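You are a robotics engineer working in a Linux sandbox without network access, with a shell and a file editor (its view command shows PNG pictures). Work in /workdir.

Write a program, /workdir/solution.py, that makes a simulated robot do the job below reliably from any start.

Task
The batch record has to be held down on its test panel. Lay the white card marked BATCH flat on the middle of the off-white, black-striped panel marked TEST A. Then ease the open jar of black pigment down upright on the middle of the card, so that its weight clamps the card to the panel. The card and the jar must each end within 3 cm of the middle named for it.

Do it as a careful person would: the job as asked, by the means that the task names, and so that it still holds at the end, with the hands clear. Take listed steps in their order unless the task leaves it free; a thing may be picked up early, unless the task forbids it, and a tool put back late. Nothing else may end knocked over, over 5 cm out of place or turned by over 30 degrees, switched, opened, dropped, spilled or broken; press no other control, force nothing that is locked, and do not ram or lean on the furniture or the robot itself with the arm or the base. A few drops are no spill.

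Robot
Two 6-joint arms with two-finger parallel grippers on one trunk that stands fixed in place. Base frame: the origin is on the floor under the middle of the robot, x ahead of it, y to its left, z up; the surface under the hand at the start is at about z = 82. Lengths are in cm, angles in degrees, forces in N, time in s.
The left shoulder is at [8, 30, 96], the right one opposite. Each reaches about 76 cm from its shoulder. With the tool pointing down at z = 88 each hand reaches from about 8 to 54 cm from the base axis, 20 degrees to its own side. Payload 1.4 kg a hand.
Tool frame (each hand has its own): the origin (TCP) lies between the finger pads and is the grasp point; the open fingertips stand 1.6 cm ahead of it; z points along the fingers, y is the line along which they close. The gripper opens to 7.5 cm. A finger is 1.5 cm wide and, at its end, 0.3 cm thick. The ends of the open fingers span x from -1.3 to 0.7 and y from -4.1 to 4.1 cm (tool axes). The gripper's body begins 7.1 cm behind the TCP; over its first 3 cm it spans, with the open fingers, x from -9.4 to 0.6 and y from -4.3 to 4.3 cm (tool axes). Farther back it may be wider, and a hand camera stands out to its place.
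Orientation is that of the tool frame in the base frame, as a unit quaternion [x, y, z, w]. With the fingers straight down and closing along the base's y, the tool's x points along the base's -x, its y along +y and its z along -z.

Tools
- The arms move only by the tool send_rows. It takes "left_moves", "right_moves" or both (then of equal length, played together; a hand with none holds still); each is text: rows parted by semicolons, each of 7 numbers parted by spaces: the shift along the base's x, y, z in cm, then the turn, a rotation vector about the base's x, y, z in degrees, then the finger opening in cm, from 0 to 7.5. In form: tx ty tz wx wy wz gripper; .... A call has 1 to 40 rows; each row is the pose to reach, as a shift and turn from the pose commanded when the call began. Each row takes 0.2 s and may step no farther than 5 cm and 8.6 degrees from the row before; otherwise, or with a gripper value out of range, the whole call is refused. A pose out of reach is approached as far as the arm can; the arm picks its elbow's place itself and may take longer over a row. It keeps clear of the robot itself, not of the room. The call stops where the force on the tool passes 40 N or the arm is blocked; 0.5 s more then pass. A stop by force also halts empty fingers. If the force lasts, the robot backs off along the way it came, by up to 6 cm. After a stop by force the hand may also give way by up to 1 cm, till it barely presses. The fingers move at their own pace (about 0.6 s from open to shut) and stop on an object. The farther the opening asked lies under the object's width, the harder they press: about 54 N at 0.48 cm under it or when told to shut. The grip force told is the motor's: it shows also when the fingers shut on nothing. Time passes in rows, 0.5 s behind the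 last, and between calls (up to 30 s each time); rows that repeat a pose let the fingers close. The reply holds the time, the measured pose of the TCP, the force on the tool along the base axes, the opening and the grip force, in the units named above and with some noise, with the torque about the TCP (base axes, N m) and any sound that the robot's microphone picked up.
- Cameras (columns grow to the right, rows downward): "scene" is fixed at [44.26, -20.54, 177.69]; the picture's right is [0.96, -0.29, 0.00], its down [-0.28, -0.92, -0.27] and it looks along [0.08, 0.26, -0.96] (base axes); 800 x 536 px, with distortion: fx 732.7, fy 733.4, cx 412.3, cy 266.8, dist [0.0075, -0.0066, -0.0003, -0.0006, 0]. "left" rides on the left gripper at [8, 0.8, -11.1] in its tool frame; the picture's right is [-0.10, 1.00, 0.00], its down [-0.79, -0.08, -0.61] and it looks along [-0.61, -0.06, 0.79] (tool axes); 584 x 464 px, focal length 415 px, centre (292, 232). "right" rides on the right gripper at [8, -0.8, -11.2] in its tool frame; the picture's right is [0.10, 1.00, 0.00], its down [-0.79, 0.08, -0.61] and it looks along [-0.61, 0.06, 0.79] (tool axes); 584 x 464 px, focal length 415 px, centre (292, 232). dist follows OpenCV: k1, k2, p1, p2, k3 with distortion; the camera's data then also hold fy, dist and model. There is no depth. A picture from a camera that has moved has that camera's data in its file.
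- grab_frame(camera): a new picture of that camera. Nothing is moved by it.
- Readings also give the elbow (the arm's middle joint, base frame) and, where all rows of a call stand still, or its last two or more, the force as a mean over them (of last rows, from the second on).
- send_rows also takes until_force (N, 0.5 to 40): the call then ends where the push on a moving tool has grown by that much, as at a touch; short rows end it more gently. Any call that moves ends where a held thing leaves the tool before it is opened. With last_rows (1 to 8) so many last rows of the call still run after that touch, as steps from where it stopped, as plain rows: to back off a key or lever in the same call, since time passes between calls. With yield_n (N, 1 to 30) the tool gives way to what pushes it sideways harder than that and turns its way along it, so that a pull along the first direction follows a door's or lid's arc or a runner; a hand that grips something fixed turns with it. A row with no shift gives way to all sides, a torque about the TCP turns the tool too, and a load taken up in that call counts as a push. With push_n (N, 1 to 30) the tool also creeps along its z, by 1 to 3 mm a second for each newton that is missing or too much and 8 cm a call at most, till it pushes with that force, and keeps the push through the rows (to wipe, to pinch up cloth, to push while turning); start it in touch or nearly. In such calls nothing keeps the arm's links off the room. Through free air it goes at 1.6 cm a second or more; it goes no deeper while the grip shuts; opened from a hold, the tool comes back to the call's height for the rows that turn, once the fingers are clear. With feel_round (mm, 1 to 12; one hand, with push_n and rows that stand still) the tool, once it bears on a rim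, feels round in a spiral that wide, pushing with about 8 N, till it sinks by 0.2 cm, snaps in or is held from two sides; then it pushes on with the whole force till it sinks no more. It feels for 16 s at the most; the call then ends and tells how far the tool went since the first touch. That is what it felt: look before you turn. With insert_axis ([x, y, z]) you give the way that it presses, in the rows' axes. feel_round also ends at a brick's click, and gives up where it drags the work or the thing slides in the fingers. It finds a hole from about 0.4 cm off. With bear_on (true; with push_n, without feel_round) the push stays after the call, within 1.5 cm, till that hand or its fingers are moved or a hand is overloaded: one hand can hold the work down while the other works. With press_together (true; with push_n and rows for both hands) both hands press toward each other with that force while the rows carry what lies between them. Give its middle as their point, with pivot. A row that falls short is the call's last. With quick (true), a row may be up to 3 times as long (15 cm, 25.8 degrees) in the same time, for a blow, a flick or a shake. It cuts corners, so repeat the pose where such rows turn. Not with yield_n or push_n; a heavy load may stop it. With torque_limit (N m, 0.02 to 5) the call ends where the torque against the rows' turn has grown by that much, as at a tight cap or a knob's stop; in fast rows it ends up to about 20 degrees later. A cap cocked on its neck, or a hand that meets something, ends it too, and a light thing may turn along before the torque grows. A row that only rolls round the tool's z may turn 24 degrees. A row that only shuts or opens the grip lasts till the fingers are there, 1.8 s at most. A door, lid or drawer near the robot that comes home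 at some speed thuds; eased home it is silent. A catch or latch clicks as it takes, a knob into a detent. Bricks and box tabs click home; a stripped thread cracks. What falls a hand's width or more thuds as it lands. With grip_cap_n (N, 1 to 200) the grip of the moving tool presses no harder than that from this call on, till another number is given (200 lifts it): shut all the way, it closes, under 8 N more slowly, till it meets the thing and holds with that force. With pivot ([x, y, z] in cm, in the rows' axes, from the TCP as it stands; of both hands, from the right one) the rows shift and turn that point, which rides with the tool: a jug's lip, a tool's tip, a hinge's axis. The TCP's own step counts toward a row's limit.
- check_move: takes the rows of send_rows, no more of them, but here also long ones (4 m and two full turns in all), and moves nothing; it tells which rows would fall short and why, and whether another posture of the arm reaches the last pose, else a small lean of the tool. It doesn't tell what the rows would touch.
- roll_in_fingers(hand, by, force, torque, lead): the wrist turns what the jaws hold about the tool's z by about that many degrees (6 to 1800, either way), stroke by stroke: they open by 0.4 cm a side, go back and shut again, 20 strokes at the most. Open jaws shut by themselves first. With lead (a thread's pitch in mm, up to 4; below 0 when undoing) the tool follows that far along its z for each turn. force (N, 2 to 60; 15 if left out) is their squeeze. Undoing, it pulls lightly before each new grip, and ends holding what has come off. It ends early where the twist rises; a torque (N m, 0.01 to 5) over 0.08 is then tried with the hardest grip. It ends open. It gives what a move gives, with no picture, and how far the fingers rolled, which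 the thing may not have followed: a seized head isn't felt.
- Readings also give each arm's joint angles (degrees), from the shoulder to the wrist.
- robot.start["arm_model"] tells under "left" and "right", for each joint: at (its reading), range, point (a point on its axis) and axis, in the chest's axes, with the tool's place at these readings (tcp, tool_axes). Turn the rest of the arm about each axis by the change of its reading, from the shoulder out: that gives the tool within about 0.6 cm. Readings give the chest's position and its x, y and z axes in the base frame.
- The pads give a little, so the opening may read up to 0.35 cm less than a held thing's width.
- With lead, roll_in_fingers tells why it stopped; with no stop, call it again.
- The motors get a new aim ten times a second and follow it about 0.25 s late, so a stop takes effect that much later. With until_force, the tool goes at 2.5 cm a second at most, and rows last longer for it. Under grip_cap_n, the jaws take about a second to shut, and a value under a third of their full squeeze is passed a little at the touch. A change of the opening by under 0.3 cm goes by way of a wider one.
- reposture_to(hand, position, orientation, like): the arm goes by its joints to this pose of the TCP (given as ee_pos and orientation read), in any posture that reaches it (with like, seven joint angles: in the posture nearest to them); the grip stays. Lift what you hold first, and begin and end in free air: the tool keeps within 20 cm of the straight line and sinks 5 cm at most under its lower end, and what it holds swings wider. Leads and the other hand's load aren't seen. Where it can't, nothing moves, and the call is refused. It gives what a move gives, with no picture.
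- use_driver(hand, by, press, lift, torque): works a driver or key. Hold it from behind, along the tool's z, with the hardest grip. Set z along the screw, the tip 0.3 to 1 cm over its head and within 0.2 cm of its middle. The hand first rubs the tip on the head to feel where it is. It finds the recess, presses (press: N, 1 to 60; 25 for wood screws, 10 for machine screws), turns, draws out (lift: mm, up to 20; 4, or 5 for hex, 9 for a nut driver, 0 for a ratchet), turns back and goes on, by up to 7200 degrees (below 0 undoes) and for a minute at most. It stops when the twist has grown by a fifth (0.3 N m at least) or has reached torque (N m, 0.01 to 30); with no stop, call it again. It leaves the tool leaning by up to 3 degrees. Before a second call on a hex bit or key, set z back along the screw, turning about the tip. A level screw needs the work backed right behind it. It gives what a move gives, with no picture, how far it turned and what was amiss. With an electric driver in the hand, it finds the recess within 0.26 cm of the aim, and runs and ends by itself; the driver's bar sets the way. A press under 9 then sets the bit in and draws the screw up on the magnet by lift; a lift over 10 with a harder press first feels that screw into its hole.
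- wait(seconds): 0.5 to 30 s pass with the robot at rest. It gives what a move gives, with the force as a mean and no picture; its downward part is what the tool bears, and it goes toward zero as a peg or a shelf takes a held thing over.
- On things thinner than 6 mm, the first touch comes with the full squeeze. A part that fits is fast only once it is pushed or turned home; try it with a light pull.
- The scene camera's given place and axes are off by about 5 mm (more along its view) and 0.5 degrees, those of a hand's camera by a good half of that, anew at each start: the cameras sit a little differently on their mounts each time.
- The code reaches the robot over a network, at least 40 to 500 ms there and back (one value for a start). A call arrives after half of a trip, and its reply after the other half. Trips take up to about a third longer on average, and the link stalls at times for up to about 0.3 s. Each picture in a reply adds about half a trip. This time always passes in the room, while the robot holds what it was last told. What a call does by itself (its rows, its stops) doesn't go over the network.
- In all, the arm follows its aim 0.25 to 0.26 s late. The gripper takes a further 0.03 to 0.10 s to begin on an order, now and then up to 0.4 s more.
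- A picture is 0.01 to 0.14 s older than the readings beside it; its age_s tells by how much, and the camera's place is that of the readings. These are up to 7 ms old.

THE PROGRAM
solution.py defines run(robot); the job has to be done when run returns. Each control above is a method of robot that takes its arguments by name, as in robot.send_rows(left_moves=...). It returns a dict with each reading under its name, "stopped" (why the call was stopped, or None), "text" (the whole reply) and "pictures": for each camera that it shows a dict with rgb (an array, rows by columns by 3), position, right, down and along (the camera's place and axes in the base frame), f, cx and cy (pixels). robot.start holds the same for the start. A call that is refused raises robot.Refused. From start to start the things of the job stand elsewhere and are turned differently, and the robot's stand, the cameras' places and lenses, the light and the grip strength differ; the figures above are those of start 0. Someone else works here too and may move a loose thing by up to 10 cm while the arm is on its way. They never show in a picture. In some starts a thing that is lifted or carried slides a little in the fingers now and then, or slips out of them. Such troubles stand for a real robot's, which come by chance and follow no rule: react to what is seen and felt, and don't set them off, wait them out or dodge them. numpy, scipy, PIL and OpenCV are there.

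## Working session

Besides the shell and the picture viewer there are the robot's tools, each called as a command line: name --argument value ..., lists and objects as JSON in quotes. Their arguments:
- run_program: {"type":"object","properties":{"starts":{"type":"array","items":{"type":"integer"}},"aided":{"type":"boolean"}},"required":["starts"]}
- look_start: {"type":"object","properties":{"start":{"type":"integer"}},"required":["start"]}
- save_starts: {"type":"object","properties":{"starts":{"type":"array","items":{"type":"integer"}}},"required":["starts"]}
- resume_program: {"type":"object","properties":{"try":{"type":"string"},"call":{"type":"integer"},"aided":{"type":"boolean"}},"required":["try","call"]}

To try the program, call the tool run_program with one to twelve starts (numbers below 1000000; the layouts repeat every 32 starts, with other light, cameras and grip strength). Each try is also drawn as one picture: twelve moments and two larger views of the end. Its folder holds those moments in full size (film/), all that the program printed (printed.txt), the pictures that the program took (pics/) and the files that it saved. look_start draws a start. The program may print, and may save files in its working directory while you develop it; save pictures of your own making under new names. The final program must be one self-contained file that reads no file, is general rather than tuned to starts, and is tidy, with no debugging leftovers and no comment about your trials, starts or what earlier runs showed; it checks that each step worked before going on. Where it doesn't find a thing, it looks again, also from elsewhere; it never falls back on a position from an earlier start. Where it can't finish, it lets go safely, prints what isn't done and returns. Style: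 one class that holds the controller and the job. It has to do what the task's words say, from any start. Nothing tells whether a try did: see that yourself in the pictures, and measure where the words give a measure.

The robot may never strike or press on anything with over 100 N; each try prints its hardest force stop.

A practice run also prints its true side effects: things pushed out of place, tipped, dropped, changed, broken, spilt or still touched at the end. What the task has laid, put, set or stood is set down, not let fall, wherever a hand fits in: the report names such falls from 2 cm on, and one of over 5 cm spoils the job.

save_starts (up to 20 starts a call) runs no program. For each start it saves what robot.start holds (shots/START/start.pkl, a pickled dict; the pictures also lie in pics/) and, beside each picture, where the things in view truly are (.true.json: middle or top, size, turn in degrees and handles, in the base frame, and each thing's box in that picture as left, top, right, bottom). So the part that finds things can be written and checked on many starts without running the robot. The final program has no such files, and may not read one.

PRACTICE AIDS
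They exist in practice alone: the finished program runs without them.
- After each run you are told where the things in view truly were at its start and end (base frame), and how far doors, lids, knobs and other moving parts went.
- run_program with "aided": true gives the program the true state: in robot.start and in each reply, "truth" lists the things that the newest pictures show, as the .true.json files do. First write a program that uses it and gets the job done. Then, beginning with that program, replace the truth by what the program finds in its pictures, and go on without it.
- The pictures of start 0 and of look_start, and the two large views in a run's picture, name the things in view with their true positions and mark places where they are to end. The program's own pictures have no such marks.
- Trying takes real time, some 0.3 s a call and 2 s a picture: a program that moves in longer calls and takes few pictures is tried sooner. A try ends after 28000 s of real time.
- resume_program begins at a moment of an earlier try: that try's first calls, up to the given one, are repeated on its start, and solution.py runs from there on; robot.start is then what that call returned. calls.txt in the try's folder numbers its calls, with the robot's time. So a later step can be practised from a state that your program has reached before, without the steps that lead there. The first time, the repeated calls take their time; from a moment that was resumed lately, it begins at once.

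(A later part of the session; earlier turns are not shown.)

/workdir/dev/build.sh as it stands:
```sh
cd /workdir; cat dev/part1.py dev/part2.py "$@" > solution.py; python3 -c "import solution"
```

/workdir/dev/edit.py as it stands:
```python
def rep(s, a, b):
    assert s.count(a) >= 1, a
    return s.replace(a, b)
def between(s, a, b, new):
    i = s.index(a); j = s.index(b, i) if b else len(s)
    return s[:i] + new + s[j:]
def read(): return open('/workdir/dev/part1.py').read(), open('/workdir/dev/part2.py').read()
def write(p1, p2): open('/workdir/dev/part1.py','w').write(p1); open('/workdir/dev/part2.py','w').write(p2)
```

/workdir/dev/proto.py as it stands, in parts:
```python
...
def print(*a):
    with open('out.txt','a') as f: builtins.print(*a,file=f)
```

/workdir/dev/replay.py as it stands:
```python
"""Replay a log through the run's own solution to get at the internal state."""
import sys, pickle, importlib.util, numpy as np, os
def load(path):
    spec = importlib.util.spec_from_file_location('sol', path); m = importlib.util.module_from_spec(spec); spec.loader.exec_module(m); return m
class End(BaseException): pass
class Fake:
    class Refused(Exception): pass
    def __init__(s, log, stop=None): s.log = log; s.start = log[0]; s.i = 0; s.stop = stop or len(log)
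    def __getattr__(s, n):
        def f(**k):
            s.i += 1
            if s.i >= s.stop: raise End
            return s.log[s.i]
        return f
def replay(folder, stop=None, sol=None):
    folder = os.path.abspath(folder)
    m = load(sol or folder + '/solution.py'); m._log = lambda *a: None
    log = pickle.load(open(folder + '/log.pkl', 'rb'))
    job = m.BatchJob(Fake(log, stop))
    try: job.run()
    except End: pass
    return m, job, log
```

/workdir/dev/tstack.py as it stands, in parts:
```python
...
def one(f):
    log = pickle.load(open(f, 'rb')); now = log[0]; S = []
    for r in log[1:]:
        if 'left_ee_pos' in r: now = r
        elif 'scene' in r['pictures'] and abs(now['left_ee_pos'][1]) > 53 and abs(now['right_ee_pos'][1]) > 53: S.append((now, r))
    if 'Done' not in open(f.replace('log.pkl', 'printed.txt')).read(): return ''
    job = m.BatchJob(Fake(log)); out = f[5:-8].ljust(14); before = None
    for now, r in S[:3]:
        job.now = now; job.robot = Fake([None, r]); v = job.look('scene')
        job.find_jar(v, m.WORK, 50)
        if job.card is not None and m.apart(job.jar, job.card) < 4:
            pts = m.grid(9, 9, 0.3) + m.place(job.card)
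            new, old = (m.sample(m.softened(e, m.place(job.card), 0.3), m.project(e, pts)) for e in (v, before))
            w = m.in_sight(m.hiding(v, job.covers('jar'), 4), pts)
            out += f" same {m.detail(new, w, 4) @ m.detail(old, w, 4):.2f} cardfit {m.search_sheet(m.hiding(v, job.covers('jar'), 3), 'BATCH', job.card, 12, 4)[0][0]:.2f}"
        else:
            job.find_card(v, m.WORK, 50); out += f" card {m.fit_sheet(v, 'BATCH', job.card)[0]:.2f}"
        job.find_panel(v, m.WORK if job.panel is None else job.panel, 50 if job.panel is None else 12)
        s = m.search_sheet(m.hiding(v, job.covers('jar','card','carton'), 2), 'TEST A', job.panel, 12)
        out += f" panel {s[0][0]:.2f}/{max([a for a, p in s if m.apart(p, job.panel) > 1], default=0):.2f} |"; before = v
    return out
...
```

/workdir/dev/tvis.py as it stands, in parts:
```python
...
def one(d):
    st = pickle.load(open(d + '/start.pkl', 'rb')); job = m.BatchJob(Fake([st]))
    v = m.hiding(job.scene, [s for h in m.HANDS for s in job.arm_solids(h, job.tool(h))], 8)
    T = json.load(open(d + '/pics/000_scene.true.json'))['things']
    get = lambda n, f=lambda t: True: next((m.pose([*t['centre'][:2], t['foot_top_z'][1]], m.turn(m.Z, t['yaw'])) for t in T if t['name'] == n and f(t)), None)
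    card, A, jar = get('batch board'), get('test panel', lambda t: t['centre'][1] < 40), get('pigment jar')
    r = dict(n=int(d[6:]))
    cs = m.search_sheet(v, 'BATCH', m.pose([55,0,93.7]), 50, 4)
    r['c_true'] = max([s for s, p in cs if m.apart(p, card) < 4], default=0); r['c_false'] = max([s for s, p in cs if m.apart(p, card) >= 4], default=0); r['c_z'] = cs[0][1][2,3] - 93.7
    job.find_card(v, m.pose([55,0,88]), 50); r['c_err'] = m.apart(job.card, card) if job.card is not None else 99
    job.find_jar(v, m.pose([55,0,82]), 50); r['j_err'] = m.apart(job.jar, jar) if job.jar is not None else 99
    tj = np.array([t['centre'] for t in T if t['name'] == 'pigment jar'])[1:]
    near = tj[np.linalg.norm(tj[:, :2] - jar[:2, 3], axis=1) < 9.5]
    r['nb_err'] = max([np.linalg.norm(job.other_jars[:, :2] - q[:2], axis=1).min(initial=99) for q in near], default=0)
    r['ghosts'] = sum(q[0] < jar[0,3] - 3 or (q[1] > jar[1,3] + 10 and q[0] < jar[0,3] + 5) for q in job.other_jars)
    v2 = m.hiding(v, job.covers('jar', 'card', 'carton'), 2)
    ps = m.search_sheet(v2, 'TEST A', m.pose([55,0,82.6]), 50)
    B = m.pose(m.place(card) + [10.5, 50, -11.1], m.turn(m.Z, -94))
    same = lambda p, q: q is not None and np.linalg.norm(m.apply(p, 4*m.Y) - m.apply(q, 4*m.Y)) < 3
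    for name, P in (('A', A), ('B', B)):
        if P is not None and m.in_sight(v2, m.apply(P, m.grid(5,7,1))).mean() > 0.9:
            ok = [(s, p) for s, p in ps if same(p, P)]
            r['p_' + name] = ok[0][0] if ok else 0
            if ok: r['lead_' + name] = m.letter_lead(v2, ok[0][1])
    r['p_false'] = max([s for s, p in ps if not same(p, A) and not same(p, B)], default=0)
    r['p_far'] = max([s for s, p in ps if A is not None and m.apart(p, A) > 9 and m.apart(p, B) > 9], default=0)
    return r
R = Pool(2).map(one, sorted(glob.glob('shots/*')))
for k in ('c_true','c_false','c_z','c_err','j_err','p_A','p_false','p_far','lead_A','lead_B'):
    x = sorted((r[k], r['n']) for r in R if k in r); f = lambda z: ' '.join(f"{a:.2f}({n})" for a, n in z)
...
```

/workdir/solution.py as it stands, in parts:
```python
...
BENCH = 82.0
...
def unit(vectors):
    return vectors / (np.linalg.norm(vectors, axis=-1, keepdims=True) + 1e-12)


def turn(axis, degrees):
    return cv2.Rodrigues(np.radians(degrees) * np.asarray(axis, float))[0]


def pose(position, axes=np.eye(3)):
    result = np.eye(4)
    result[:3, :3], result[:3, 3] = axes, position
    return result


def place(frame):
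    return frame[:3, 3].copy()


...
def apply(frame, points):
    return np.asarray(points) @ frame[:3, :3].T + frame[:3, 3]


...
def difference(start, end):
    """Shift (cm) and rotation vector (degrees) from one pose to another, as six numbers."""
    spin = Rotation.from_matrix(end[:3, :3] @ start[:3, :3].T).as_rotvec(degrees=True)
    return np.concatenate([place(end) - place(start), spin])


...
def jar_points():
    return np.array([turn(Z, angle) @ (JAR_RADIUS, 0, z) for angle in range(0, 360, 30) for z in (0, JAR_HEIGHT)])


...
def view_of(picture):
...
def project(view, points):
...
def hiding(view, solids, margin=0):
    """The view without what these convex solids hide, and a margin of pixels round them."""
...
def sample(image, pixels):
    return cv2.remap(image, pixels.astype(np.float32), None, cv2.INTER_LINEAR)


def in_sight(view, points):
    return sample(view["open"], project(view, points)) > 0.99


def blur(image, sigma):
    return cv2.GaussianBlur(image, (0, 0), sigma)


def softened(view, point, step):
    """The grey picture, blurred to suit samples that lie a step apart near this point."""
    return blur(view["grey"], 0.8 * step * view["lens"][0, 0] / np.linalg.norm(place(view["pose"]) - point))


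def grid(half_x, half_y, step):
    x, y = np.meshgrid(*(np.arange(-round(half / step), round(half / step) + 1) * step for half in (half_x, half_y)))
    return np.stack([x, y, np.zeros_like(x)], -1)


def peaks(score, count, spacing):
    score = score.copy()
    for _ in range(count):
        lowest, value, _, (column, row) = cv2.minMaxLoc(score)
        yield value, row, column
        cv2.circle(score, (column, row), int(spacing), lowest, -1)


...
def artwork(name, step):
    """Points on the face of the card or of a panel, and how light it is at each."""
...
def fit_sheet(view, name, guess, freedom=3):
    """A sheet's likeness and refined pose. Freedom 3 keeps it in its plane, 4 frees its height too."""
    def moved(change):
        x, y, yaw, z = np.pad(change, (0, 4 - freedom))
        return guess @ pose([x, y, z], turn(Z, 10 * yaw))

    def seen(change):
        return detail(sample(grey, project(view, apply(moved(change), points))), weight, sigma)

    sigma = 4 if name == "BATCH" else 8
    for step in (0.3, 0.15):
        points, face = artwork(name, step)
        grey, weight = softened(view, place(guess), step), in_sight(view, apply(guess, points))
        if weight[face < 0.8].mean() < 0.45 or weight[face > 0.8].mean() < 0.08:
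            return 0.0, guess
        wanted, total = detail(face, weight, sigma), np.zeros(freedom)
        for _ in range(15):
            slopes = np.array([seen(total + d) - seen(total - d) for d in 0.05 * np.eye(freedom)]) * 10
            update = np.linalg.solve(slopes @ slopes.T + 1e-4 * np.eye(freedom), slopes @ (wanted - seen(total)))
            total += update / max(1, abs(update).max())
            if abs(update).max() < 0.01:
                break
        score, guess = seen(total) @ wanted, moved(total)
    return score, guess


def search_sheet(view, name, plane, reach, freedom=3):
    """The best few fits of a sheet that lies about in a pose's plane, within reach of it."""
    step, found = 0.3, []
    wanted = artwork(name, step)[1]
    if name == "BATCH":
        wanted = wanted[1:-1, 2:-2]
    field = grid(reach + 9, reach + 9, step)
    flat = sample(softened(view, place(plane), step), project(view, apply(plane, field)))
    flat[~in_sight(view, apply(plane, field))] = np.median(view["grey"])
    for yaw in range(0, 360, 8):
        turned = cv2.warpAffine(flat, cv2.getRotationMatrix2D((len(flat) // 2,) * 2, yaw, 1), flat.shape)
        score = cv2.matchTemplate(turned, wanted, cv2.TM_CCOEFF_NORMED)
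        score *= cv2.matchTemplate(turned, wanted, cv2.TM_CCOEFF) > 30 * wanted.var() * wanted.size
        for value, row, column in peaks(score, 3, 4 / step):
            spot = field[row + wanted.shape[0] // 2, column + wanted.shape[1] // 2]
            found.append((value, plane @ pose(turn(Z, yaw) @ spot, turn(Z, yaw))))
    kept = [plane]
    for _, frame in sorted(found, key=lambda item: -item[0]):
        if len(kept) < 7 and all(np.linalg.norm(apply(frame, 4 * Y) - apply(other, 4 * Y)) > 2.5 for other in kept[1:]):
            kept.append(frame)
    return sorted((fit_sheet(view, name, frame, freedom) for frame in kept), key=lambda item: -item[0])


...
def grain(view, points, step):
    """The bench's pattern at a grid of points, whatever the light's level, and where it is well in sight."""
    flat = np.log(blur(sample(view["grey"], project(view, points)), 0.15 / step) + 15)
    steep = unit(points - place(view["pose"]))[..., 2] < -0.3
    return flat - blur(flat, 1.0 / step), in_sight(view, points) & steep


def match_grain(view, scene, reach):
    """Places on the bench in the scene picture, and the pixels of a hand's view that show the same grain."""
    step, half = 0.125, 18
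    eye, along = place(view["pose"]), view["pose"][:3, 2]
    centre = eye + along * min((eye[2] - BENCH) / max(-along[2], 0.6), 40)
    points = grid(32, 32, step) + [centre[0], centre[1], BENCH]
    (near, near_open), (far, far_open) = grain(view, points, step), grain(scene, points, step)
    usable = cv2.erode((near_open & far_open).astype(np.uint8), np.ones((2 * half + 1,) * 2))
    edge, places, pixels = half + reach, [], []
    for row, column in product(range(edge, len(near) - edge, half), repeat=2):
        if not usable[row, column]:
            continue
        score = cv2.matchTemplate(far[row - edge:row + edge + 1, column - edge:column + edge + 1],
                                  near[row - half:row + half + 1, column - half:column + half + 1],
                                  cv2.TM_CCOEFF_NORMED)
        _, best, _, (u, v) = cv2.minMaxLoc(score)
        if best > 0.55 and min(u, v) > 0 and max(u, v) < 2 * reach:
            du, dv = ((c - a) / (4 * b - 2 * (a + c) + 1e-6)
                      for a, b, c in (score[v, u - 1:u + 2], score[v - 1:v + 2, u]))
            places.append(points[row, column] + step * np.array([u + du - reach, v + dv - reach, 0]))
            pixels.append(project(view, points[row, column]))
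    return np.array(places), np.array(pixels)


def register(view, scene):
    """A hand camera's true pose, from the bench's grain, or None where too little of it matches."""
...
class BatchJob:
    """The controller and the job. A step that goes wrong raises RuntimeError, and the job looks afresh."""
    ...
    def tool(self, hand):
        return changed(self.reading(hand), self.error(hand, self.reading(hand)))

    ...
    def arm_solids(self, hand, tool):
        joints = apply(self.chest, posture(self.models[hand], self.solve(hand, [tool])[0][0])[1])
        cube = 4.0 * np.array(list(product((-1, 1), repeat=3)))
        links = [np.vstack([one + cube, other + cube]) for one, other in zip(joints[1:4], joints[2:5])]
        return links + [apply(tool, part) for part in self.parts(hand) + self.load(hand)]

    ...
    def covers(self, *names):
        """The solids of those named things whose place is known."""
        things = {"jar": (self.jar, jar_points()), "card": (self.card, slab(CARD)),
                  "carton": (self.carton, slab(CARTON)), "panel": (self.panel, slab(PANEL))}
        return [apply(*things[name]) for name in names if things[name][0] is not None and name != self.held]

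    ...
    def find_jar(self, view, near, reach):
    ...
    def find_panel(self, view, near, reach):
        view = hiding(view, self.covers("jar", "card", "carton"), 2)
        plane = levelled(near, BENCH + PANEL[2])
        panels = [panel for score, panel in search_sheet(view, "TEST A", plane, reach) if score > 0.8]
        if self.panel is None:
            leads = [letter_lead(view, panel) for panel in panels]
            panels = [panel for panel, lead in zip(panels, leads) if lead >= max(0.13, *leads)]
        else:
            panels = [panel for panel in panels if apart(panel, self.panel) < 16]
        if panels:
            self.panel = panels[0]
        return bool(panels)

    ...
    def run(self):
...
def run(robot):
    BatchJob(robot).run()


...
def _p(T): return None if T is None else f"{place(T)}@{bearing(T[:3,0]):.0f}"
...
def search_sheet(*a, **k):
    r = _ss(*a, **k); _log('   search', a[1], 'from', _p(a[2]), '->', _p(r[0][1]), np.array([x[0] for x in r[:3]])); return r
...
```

```bash
cd /workdir && cat > dev/t.py <<'EOF'
from replay import *
import cv2, glob, json
m = load('solution.py'); m._log = lambda *a: None
fs = m.fit_sheet
def f(view, name, guess, freedom=3):
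    r = fs(view, name, guess, freedom); print('  ', m._p(guess), '->', m._p(r[1]), round(r[0],2)); return r
m.fit_sheet = f
ims = []
for n in (327, 21):
    st = pickle.load(open(f'shots/{n}/start.pkl', 'rb')); job = m.BatchJob(Fake([st]))
    v = m.hiding(job.scene, [s for h in m.HANDS for s in job.arm_solids(h, job.tool(h))], 8)
    print(json.load(open(f'shots/{n}/pics/000_scene.true.json'))['things'][0]['centre'])
    m.search_sheet(v, 'BATCH', m.pose([55,0,93.7]), 50, 4)
EOF
python3 dev/t.py
```

```text
[58.0, 12.0, 93.6]
   [55.   0.  93.7]@0 -> [53.82  0.89 96.05]@-8 0.04
   [ 26.19 -38.85  93.7 ]@16 -> [ 26.76 -37.5   94.94]@30 0.23
   [23.64 26.08 93.7 ]@-120 -> [23.85 26.77 88.77]@-121 0.16
   [15.45 20.08 93.7 ]@-160 -> [14.05 20.   77.84]@-155 0.36
   [60.85 28.7  93.7 ]@72 -> [60.85 28.7  93.7 ]@72 0.0
   [15.53  6.14 93.7 ]@-80 -> [15.64  6.12 93.83]@-79 0.21
   [ 18.56 -25.26  93.7 ]@80 -> [ 18.77 -23.03  98.45]@88 0.37
[58.0, 2.0, 93.6]
   [55.   0.  93.7]@0 -> [59.78 -1.3  82.93]@-4 0.03
   [ 26.79 -34.26  93.7 ]@8 -> [ 28.24 -38.94  79.49]@6 0.18
   [26.65 33.26 93.7 ]@176 -> [27.31 34.25 95.54]@163 0.0
   [ 55.34 -47.77  93.7 ]@-168 -> [ 54.21 -46.54  95.6 ]@-169 0.08
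   [38.41 25.3  93.7 ]@56 -> [38.3  24.85 95.68]@57 0.16
   [ 17.53 -27.63  93.7 ]@-80 -> [ 17.63 -26.6   90.01]@-78 -0.03
   [ 37.54 -30.11  93.7 ]@24 -> [ 37.54 -30.11  93.7 ]@24 0.0
```

```bash
cd /workdir && cat > dev/t.py <<'EOF'
from replay import *
import cv2, glob, json
m = load('solution.py'); m._log = lambda *a: None
for n, y in ((327, 12), (21, 2), (0, 7)):
    st = pickle.load(open(f'shots/{n}/start.pkl', 'rb')); job = m.BatchJob(Fake([st]))
    v = job.scene; plane = m.pose([55,0,93.7]); step=0.3
    wanted = m.artwork('BATCH', step)[1][1:-1, 2:-2]; field = m.grid(59,59,step)
    flat = m.sample(m.softened(v, m.place(plane), step), m.project(v, m.apply(plane, field)))
    for yaw in (264, 270, 272):
        turned = cv2.warpAffine(flat, cv2.getRotationMatrix2D((len(flat) // 2,) * 2, yaw, 1), flat.shape)
        a = cv2.matchTemplate(turned, wanted, cv2.TM_CCOEFF_NORMED); b = cv2.matchTemplate(turned, wanted, cv2.TM_CCOEFF) / wanted.var() / wanted.size
        print(n, yaw, [(round(val,2), int(b[r,c]), (m.turn(m.Z, yaw) @ field[r + wanted.shape[0]//2, c + wanted.shape[1]//2] + m.place(plane))[:2].round()) for val, r, c in m.peaks(a*(b>30), 3, 13)])
    print(m.fit_sheet(v, 'BATCH', m.pose([58,y,93.7], m.turn(m.Z,-90)))[0])
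    if n != 0: cv2.imwrite(f'dev/m{n%2}{n}.png', flat)
cv2.imwrite('dev/v.jpg', cv2.resize(np.hstack([cv2.imread('dev/m1327.png')[190:280,160:260], cv2.imread('dev/m121.png')[160:250,160:260]]), None, fx=4, fy=4, interpolation=0))
EOF
python3 dev/t.py 2>&1 | grep -v WARN
```

```text
327 264 [(0.69, 70, array([ 28., -35.])), (0.68, 70, array([ 55., -14.])), (0.63, 86, array([16., 11.]))]
327 270 [(0.69, 71, array([ 28., -36.])), (0.69, 71, array([ 55., -14.])), (0.66, 77, array([15.,  7.]))]
327 272 [(0.69, 64, array([ 28., -36.])), (0.68, 68, array([ 55., -14.])), (0.68, 77, array([15.,  6.]))]
0.95676243
21 264 [(0.69, 71, array([27., 31.])), (0.69, 60, array([ 56., -26.])), (0.62, 116, array([69., 31.]))]
21 270 [(0.7, 62, array([ 56., -27.])), (0.66, 163, array([58.,  1.])), (0.66, 70, array([27., 31.]))]
21 272 [(0.71, 61, array([ 56., -27.])), (0.65, 70, array([28., 31.])), (0.65, 155, array([58.,  1.]))]
0.9505657
0 264 [(0.78, 141, array([59.,  8.])), (0.66, 151, array([29., 37.])), (0.63, 137, array([ 61., -16.]))]
0 270 [(0.86, 151, array([59.,  7.])), (0.66, 147, array([29., 37.])), (0.62, 142, array([ 61., -16.]))]
0 272 [(0.86, 144, array([59.,  7.])), (0.66, 143, array([29., 37.])), (0.62, 140, array([ 61., -17.]))]
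0.9690567
```

View /workdir/dev/v.jpg

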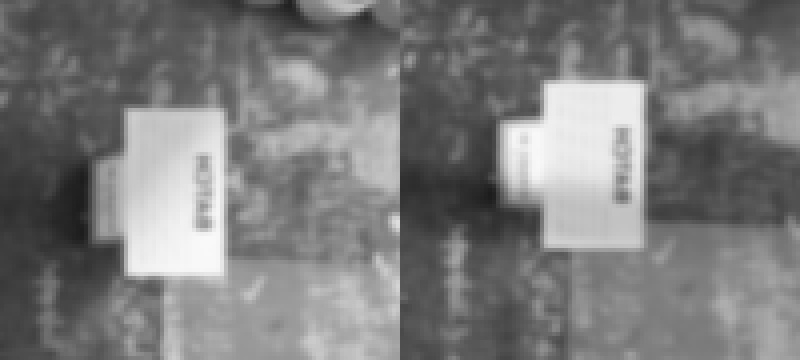

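```bash
cd /workdir/dev && python3 - <<'EOF'
from edit import *
p1, p2 = read()
p1 = rep(p1, ' or weight[face > 0.8].mean() < 0.08', '')
p1 = between(p1, '''    wanted = artwork(name, step)[1]
    if name''', '    for yaw in range(0, 360, 8)', '''    wanted, usual = artwork(name, step)[1], np.median(view["grey"])
    field = grid(reach + 9, reach + 9, step)
    flat = sample(softened(view, place(plane), step), project(view, apply(plane, field)))
    flat[~in_sight(view, apply(plane, field))] = usual
    if name == "BATCH":
        paper = np.maximum(cv2.morphologyEx(flat, cv2.MORPH_CLOSE, np.ones((7, 7))), usual)
        flat, wanted = 200 * flat / paper, wanted[1:-1, 1:-1]
''')
p2 = rep(p2, 'if score > 0.8]', 'if score > 0.77]')
write(p1, p2)
EOF
cd ..; sh dev/build.sh dev/hook.py; sed -i "s/^    job.find_card(v, m.pose/    r['c_low'] = max([s for s, p in m.search_sheet(v, 'BATCH', m.pose([55,0,84]), 50, 4) if m.apart(p, card) < 4], default=0)\n&/; s/'c_true','c_false'/'c_true','c_low','c_false'/" dev/tvis.py; OMP_NUM_THREADS=1 python3 dev/tvis.py solution.py;  OMP_NUM_THREADS=1 python3 dev/tstack.py 009_start7 009_start9
```

```text
c_true   82 0.93(660) 0.95(654) 0.95(15) 0.95(649) .. 0.97 .. 0.98(648) 0.98(995) 0.98(3) 0.98(5)
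c_low    82 0.91(334) 0.93(337) 0.93(660) 0.94(329) .. 0.97 .. 0.98(1) 0.98(995) 0.98(5) 0.98(3)
c_false  82 0.30(3) 0.35(653) 0.35(1007) 0.35(10) .. 0.46 .. 0.62(324) 0.63(326) 0.64(981) 0.65(5)
c_z      82 -2.32(332) -2.17(339) -1.99(323) -1.85(13) .. -0.76 .. 0.37(653) 0.47(5) 0.70(660) 0.72(657)
c_err    82 0.10(995) 0.14(332) 0.16(640) 0.20(17) .. 0.74 .. 1.55(325) 1.69(321) 1.71(334) 1.72(329)
j_err    82 0.06(2) 0.20(640) 0.20(660) 0.25(659) .. 0.90 .. 1.96(329) 2.00(1) 2.03(10) 2.17(321)
p_A      51 0.92(971) 0.92(330) 0.94(327) 0.95(13) .. 0.97 .. 0.98(643) 0.98(329) 0.98(15) 0.98(338)
p_false  82 0.42(654) 0.42(1) 0.42(2) 0.42(12) .. 0.68 .. 0.74(977) 0.75(5) 0.75(336) 0.76(656)
p_far    82 -0.03(645) 0.00(8) 0.00(646) 0.01(657) .. 0.42 .. 0.53(321) 0.56(338) 0.60(1003) 0.60(658)
lead_A   51 0.16(975) 0.18(655) 0.18(7) 0.18(328) .. 0.27 .. 0.34(963) 0.36(335) 0.36(644) 0.37(324)
lead_B   16 -0.12(996) -0.11(651) -0.10(645) -0.09(325) .. -0.04 .. 0.03(336) 0.04(337) 0.05(5) 0.07(964)
009_start7     card 0.96 panel 0.97/0.66 | card 0.95 panel 0.88/0.39 | same 0.99 cardfit 0.47 panel 0.87/0.39 |
009_start9     card 0.97 panel 0.97/0.71 | card 0.96 panel 0.93/0.29 | same 0.99 cardfit 0.39 panel 0.92/0.29 |
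```

```bash
cd /workdir && cat > dev/t2.py <<'EOF'
import glob, re, sys, numpy as np, pickle
np.set_printoptions(precision=1, suppress=True, linewidth=200, sign=' ')
def vec(l): return np.array(re.search(r'\[(.*?)\]', l)[1].split(), float)
for f in sorted(sum([glob.glob(f'runs/{p}*/out.txt') for p in sys.argv[1:]], [])):
    L = open(f).read().split('\n')
    cal = ''.join('Y' if 'calibrate' in L[i+1] else '-' for i, l in enumerate(L) if 'look_at/travel' in l)
    out = f[5:-8].ljust(15) + cal[:6].ljust(7)
    try:
        i = next(k for k, l in enumerate(L) if 'lay_card/look_at' in l)
        c = re.search(r'from (\[.*?\])@(-?\d+) -> (\[.*?\])@(-?\d+) \[ ?([\d.]+)', next(l for l in L[i:] if 'BATCH' in l))
        out += f"grip {(vec(c[3])-vec(c[1]))[:2]} {int(c[4])-int(c[2]):3d} {c[5]:5s}"
        t = next(l for l in L if 'pick_jar/take' in l); d = [l for l in L if 'touch_down' in l]; o = L[L.index(d[-1])+1]
        gap = lambda l: re.search(r'\] gap ([\d.]+)', l)[1]
        out += f" take z {vec(t)[2]:.1f} touch {vec(d[-1])[2]-vec(t)[2]-0.8:5.2f} n{len(d)} open {vec(o)-vec(d[-1])} gap {gap(t)} {gap(d[-1])}"
    except (StopIteration, IndexError): pass
    log = pickle.load(open(f.replace('out.txt', 'log.pkl'), 'rb'))
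    extra = {x[:110] for r in log[1:] if 'left_ee_pos' in r for x in r['text'].split('\n') if not x.startswith(('left_', 'right_', 'chest', 'time_s'))}
    print(out, extra or '')
EOF
python3 dev/t2.py 008 009 010 | cut -c1-260
```

```text
008_start0     Y-YYYY grip [ 0.1  0.5]  -1 0.96  take z 84.9 touch -0.08 n4 open [ 0.  -0.  -0.1] gap 5.2 5.2 {"right joints allow a turn about the tool's z of: [80.0, -160.0]", "right joints allow a turn about the tool's z of: [130.0, -110.0]", "left joints a
008_start1     Y-Y    grip [ 0.9 -0.6]  -3 0.98  take z 85.0 touch -0.04 n4 open [ 0. -0.  0.] gap 5.15 5.15 {"right joints allow a turn about the tool's z of: [110.0, -130.0]", "right joints allow a turn about the tool's z of: [130.0, -110.0]", "left joints a
008_start2     YYYYYY grip [ 0.1  0.2]  -2 0.97  take z 85.0 touch -0.04 n3 open [-0.1 -0.  -0.2] gap 5.17 5.17 {"right joints allow a turn about the tool's z of: [130.0, -120.0]", "right joints allow a turn about the tool's z of: [130.0, -110.0]", "left joint
008_start3     Y-Y    grip [-0.  -0.3]  -1 0.97  take z 84.9 touch  0.06 n4 open [-0.  -0.1 -0.3] gap 5.16 5.16 {"left joints allow a turn about the tool's z of: [120.0, -120.0]", "right joints allow a turn about the tool's z of: [90.0, -140.0]", "right joints
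008_start4     YYYYYY  {"right joints allow a turn about the tool's z of: [130.0, -120.0]", "left joints allow a turn about the tool's z of: [120.0, -120.0]", "right joints allow a turn about the tool's z of: [60.0, -170.0]", "left joints allow a turn about th
008_start5     Y-YYYY grip [ 0.3 -0.2]  -1 0.95  take z 84.9 touch -0.26 n4 open [-0.2 -0.1 -0.5] gap 5.16 5.16 {"right joints allow a turn about the tool's z of: [110.0, -130.0]", "right joints allow a turn about the tool's z of: [130.0, -120.0]", "left joint
009_start10    Y-Y    grip [ 0.1  0.6]  -2 0.98  take z 84.7 touch -0.01 n4 open [-0.1 -0.1 -0.2] gap 5.15 5.07 {"right joints allow a turn about the tool's z of: [70.0, -170.0]", "right joints allow a turn about the tool's z of: [130.0, -120.0]", "left joints
009_start11    Y-YYYY grip [-0.4  0.2]  -1 0.97  {"left joints allow a turn about the tool's z of: [120.0, -120.0]", "right joints allow a turn about the tool's z of: [60.0, -170.0]", "right joints allow a turn about the tool's z of: [20.0, -210.0]", "right jo
009_start12    Y--    grip [ 0.1  1. ]   0 0.98  take z 85.0 touch  0.50 n3 open [-0.5 -0.  -0.9] gap 5.17 5.1 {"right joints allow a turn about the tool's z of: [150.0, -30.0]", "left joints allow a turn about the tool's z of: [120.0, -120.0]", "right joints 
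009_start13    -YY    grip [-0.5 -0.2]   0 0.94  take z 84.8 touch -0.03 n4 open [ 0. -0.  0.] gap 5.25 5.25 {"right joints allow a turn about the tool's z of: [70.0, -170.0]", "right joints allow a turn about the tool's z of: [80.0, -160.0]", "right joints al
009_start14    Y-Y    grip [-0.2  0.3]   0 0.98  take z 85.1 touch -0.17 n4 open [-0.1  0.1 -0.2] gap 5.2 5.2 {"left joints allow a turn about the tool's z of: [120.0, -120.0]", "right joints allow a turn about the tool's z of: [210.0, -20.0]", "right joints a
009_start15    YYY    grip [-0.5 -0.2]   2 0.98  take z 85.8 touch  0.29 n4 open [ 0.   0.1 -0.4] gap 4.98 4.98 {"left joints allow a turn about the tool's z of: [180.0, -60.0]", "left joints allow a turn about the tool's z of: [120.0, -120.0]", "left joints a
009_start16    --Y    grip [-0.4  1.3]   0 0.92  take z 84.9 touch  0.12 n4 open [-0.3 -0.1 -0.6] gap 5.18 5.18 {"right joints allow a turn about the tool's z of: [70.0, -170.0]", "right joints allow a turn about the tool's z of: [80.0, -160.0]", "left joints 
009_start4     Y-Y    grip [ 0.1  0.6]  -3 0.96  {"right joints allow a turn about the tool's z of: [70.0, -170.0]", "left joints allow a turn about the tool's z of: [120.0, -120.0]", "right joints allow a turn about the tool's z of: [60.0, -170.0]", "right jo
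009_start6     Y-     grip [ 0.9 -0.8]  -4 0.92  {"left joints allow a turn about the tool's z of: [120.0, -120.0]", "right joints allow a turn about the tool's z of: [160.0, -80.0]", "right joints allow a turn about the tool's z of: [200.0, -20.0]", "right jo
009_start7     YYY    grip [-0.2  0.1]  -1 0.97  take z 85.1 touch  0.05 n2 open [-0.  0. -0.] gap 5.08 5.08 {"right joints allow a turn about the tool's z of: [80.0, -160.0]", "right joints allow a turn about the tool's z of: [130.0, -110.0]", "left joints al
009_start8     Y-Y    grip [-0.1  0.9]   0 0.97  take z 85.1 touch  1.12 n3 open [-0.3 -0.2 -1. ] gap 5.08 4.93 {"right joints allow a turn about the tool's z of: [80.0, -160.0]", "right joints allow a turn about the tool's z of: [110.0, -130.0]", "left joints
009_start9     Y-Y    grip [ 0.2 -0.1]  -2 0.98  take z 85.2 touch -0.00 n4 open [ 0. -0.  0.] gap 5.15 5.15 {"right joints allow a turn about the tool's z of: [80.0, -160.0]", "right joints allow a turn about the tool's z of: [110.0, -130.0]", "left joints al
010_start17    Y-Y    grip [ 0.3  0. ]   0 0.98  take z 85.0 touch -0.16 n4 open [ 0.   0.  -0.1] gap 5.16 5.16 {"right joints allow a turn about the tool's z of: [110.0, -130.0]", "right joints allow a turn about the tool's z of: [200.0, -30.0]", "left joints
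010_start18    Y--    grip [ 0.4  0.3]  -1 0.97  take z 85.2 touch -0.11 n4 open [-0.1 -0.  -0.4] gap 5.07 5.07 {"right joints allow a turn about the tool's z of: [110.0, -130.0]", "left joints allow a turn about the tool's z of: [120.0, -120.0]", "right joint
010_start19    Y-Y    grip [ 0.9 -0.2]   0 0.98  take z 85.0 touch -0.08 n4 open [-0.1  0.  -0.2] gap 5.2 5.2 {"right joints allow a turn about the tool's z of: [110.0, -130.0]", "left joints allow a turn about the tool's z of: [120.0, -120.0]", "right joints 
010_start20    YYY    grip [ 0.   0.1]   0 0.98  take z 84.8 touch -0.27 n4 open [-0.3 -0.1 -0.6] gap 5.21 5.21 {"right joints allow a turn about the tool's z of: [110.0, -130.0]", "left joints allow a turn about the tool's z of: [20.0, -210.0]", "left joints 
010_start21    YYYY    {"right joints allow a turn about the tool's z of: [120.0, -120.0]", "left joints allow a turn about the tool's z of: [120.0, -120.0]", "right joints allow a turn about the tool's z of: [50.0, -180.0]"}
010_start3204  YYY    grip [ 0.3  0.3]  -3 0.92  take z 85.1 touch  0.33 n3 open [-0.1  0.  -0.2] gap 5.18 5.17 {"right joints allow a turn about the tool's z of: [70.0, -170.0]", "left joints allow a turn about the tool's z of: [120.0, -120.0]", "right joints
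010_start3206  YYY    grip [ 0.2 -0.2]  -1 0.98  take z 85.0 touch -0.01 n4 open [ 0.   0.   0.1] gap 5.19 5.19 {"left joints allow a turn about the tool's z of: [120.0, -120.0]", "right joints allow a turn about the tool's z of: [170.0, -60.0]", "right joints
010_start3211  --YYYY grip [-0.1 -0.3]   5 0.82  take z 84.8 touch -0.80 n17 open [-0.2 -0.1 -0.4] gap 5.16 5.08 {"right joints allow a turn about the tool's z of: [80.0, -160.0]", "right joints allow a turn about the tool's z of: [110.0, -130.0]", "right join
```

```bash
cd /workdir && sed -i "s/('left_', 'right_',/('left', 'right',/" dev/t2.py && cat > dev/dumpreg.py <<'EOF'
from replay import *
import glob, io, contextlib
from multiprocessing import Pool
def one(folder):
    m = load(folder + '/solution.py'); m._log = lambda *a: None
    log = pickle.load(open(folder + '/log.pkl', 'rb')); reg = m.register; k = [0]
    def r(view, scene):
        res = reg(view, scene); k[0] += 1
        slim = lambda v: {a: b for a, b in v.items() if a != 'rgb'}
        if k[0] <= 3: pickle.dump((slim(view), slim(scene), res), open(f'dev/reg/{folder[5:]}_{k[0]}.pkl', 'wb'))
        if k[0] == 3: raise End
        return res
    m.register = r
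    try:
        with contextlib.redirect_stdout(io.StringIO()): m.BatchJob(Fake(log)).run()
    except End: pass
os.makedirs('dev/reg', exist_ok=True)
Pool(2).map(one, sorted(sum([glob.glob(f'runs/{p}*') for p in sys.argv[1:]], [])))
EOF
OMP_NUM_THREADS=1 python3 dev/dumpreg.py 008 009 010; cat > dev/t.py <<'EOF'
from replay import *
import cv2, glob
m = load('solution.py'); ims = []
for n in ('009_start12_3', '010_start18_3', '009_start13_1', '009_start16_1', '010_start17_2', '010_start3211_1'):
    view, scene, res = pickle.load(open(f'dev/reg/{n}.pkl', 'rb'))
    eye, along = m.place(view['pose']), view['pose'][:3,2]
    c = eye + along*min((eye[2]-82)/max(-along[2],0.6),40); P = m.grid(26,26,0.2) + [c[0],c[1],82]
    (a, ao), (b, bo) = m.grain(view, P, 0.2), m.grain(scene, P, 0.2)
    pl, px = m.match_grain(view, scene, 48); print(n, len(pl))
    ims.append(np.vstack([cv2.resize(view['grey']*(0.6+0.4*view['open']), (261, 207)), (128+400*a)*ao, (128+400*b)*bo]))
cv2.imwrite('dev/v.jpg', np.hstack(ims).clip(0,255).astype(np.uint8))
EOF
python3 dev/t.py
```

```text
009_start12_3 38
010_start18_3 47
009_start13_1 44
009_start16_1 0
010_start17_2 17
010_start3211_1 58
```

View /workdir/dev/v.jpg

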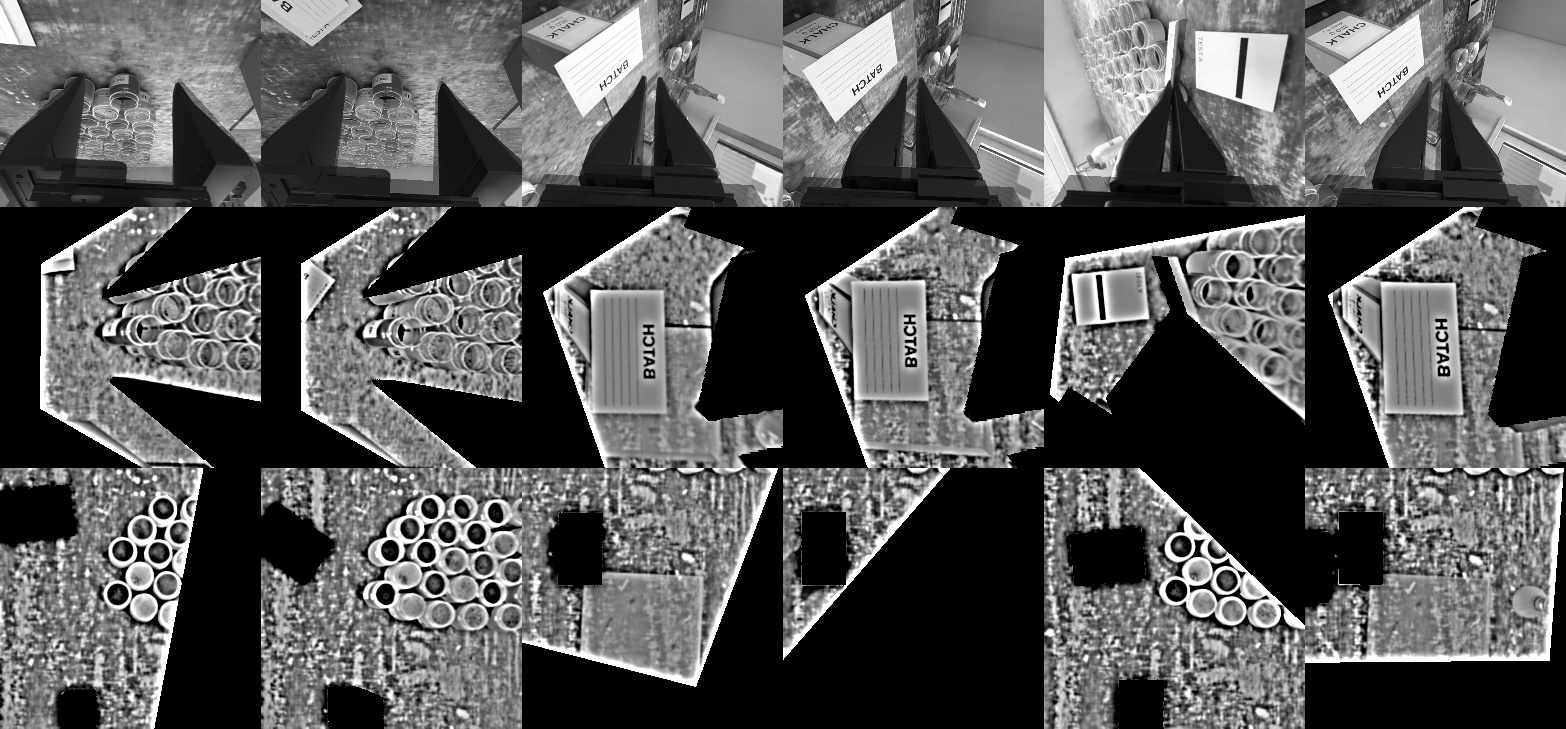

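```bash
cd /workdir && python3 - <<'EOF'
s = open('dev/dumpreg.py').read()
s = s.replace("pickle.dump((slim(view), slim(scene), res)", "pickle.dump((slim(view), slim(scene), res, job.covers('jar','card','carton','panel') + [m.jar_points() + j for j in job.other_jars])")
s = s.replace("    try:\n        with contextlib.redirect_stdout(io.StringIO()): m.BatchJob(Fake(log)).run()", "    job = m.BatchJob(Fake(log))\n    try:\n        with contextlib.redirect_stdout(io.StringIO()): job.run()")
open('dev/dumpreg.py','w').write(s)
EOF
OMP_NUM_THREADS=1 python3 dev/dumpreg.py 008 009 010
cd dev && python3 - <<'EOF'
from edit import *
p1, p2 = read()
p1 = between(p1, '    flat = np.log(blur(sample', '\n\ndef match_grain', '''    flat = np.log(blur(sample(view["grey"], project(view, points)), 0.15 / step) + 15)
    seen = in_sight(view, points) & (unit(points - place(view["pose"]))[..., 2] < -0.3)
    weight = cv2.erode(seen.astype(np.float32), np.ones((5, 5)))
    return weight * (flat - blur(flat * weight, 1.0 / step) / (blur(weight, 1.0 / step) + 1e-6)), weight
''')
p1 = rep(p1, '''    usable = cv2.erode((near_open & far_open).astype(np.uint8), np.ones((2 * half + 1,) * 2))
''', '''    usable = cv2.blur(near_open * far_open, (2 * half + 1,) * 2) > 0.8
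''')
p1 = rep(p1, 'product(range(edge, len(near) - edge, half), repeat=2)', 'product(range(edge, len(near) - edge, 13), repeat=2)')
write(p1, p2)
EOF
cd ..; sh dev/build.sh dev/hook.py
cat > dev/treg.py <<'EOF'
from replay import *
import cv2, glob
from multiprocessing import Pool
cv2.setNumThreads(1)
m = load('solution.py')
fh = cv2.findHomography
def one(f):
    view, scene, res, solids = pickle.load(open(f, 'rb')); tr = []
    def g(*a):
        r = fh(*a); tr.append(f"{0 if r[1] is None else r[1].sum()}/{len(a[0])}"); return r
    cv2.findHomography = g
    new = m.register(m.hiding(view, solids, 4), m.hiding(scene, solids, 2))
    d = '' if new is None or res is None else m.difference(res, new)
    return f[8:-4], res is not None, new is not None, ' '.join(tr), d
R = Pool(2).map(one, sorted(glob.glob('dev/reg/*.pkl')))
for k in '123':
    print(k, 'old', sum(r[1] for r in R if r[0][-1] == k), 'new', sum(r[2] for r in R if r[0][-1] == k), 'of', sum(r[0][-1] == k for r in R))
    D = np.array([r[4] for r in R if r[0][-1] == k and len(r[4])]); print('  diff rms', np.sqrt((D**2).mean(0)), 'max', abs(D).max(0))
    print('  fail', [(r[0][9:], r[3]) for r in R if r[0][-1] == k and not r[2]])
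    print('  ok', [r[3] for r in R if r[0][-1] == k and r[2] and not r[1]])
EOF
OMP_NUM_THREADS=1 python3 dev/treg.py
```

```text
1 old 23 new 25 of 26
  diff rms [0.07 0.05 0.05 0.04 0.05 0.07] max [0.2  0.13 0.12 0.09 0.15 0.2 ]
  fail [('16_1', '')]
  ok ['30/63 29/45 28/41', '57/64 56/64 55/61']
2 old 9 new 20 of 26
  diff rms [0.03 0.04 0.05 0.05 0.07 0.05] max [0.06 0.08 0.11 0.1  0.17 0.09]
  fail [('1_2', '7/10'), ('12_2', '17/18 19/19'), ('14_2', ''), ('8_2', '9/9'), ('9_2', '9/10'), ('3211_2', '10/11')]
  ok ['49/50 47/50 48/49', '34/36 38/45 37/43', '24/25 25/25 27/27', '48/54 34/37 36/38', '42/43 54/57 52/55', '49/53 43/44 41/42', '62/68 77/78 73/76', '24/25 23/26 25/27', '51/51 53/53 49/49', '57/61 60/62 61/61', '49/49 49/49 50/50']
3 old 23 new 25 of 25
  diff rms [0.03 0.06 0.04 0.08 0.1  0.07] max [0.08 0.22 0.11 0.27 0.25 0.23]
  fail []
  ok ['77/78 85/85 85/93', '80/84 85/85 93/94']
```

```bash
cd /workdir/dev && python3 - <<'EOF'
from edit import *
p1, p2 = read()
p1 = rep(p1, '''def match_grain(''', '''def bench_edge(view):
    """The x of the bench's front edge: the line at which its coarse grain begins."""
    step = 0.125
    points = grid(16, 30, step) + [33, 0, BENCH]
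    pattern, seen = grain(view, points, step)
    coarseness = np.ma.median(np.ma.array(abs(pattern[6:] - pattern[:-6]), mask=seen[6:] * seen[:-6] == 0), 0)
    rise = np.convolve(np.log(coarseness.filled(coarseness.mean()) + 0.03), np.repeat([1, -1], 16), "valid")
    return points[0, rise.argmax() + 16, 0]


def match_grain(''')
write(p1, p2)
EOF
cd ..; sh dev/build.sh dev/hook.py; cat > dev/t.py <<'EOF'
from replay import *
import cv2, glob, json
m = load('solution.py'); m._log = lambda *a: None
E = []; ims = []
for d in sorted(glob.glob('shots/*')):
    st = pickle.load(open(d + '/start.pkl', 'rb')); job = m.BatchJob(Fake([st]))
    v = m.hiding(job.scene, [s for h in m.HANDS for s in job.arm_solids(h, job.tool(h))], 8)
    job.find_jar(v, m.WORK, 50)
    E.append((round(m.bench_edge(v) - job.jar[0,3], 1), int(d[6:])))
E.sort(); print([(float(a), b) for a, b in E[:6] + E[38:42] + E[-6:]])
for n in (0, 7, 327):
    v = m.view_of(pickle.load(open(f'shots/{n}/start.pkl', 'rb'))['pictures']['scene'])
    im = v['rgb'].astype(np.uint8)[..., ::-1].copy()
    for x, z, c in ((33, 82, (0,255,0)), (14, 82, (0,0,255)), (14, 72, (255,0,0))):
        cv2.polylines(im, [m.project(v, np.array([[x,y,z] for y in range(-40,41,10)], float)).astype(np.int32)], False, c)
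    print(m.place(v['pose'])); ims.append(cv2.resize(im, (600, 402)))
cv2.imwrite('dev/v.jpg', np.hstack(ims))
print(st['arm_model']['right']['range'], st['arm_model']['right']['point'])
EOF
python3 dev/t.py
```

```text
[(-32.9, 6), (-32.9, 322), (-32.8, 1), (-32.8, 5), (-32.6, 10), (-32.6, 11), (-32.2, 650), (-32.2, 654), (-32.2, 655), (-32.2, 658), (-31.6, 14), (-31.6, 320), (-31.5, 330), (-31.5, 652), (-31.4, 332), (-31.2, 19)]
[ 44.26 -20.54 177.69]
[ 35.13  -7.27 179.69]
[ 24.38  18.09 176.21]
[[-148.0, 173.0], [-88.0, 118.0], [0.0, 0.0], [2.0, 175.0], [-88.0, 88.0], [2.0, 178.0], [-118.0, 118.0]] [[6.0, -30.0, -4.09], [8.0, -30.01, 0.0], [8.0, -30.01, 0.0], [19.9, -30.05, 23.57], [44.11, -30.15, 16.49], [48.09, -30.17, 9.11], [44.15, -30.17, 5.56]]
```

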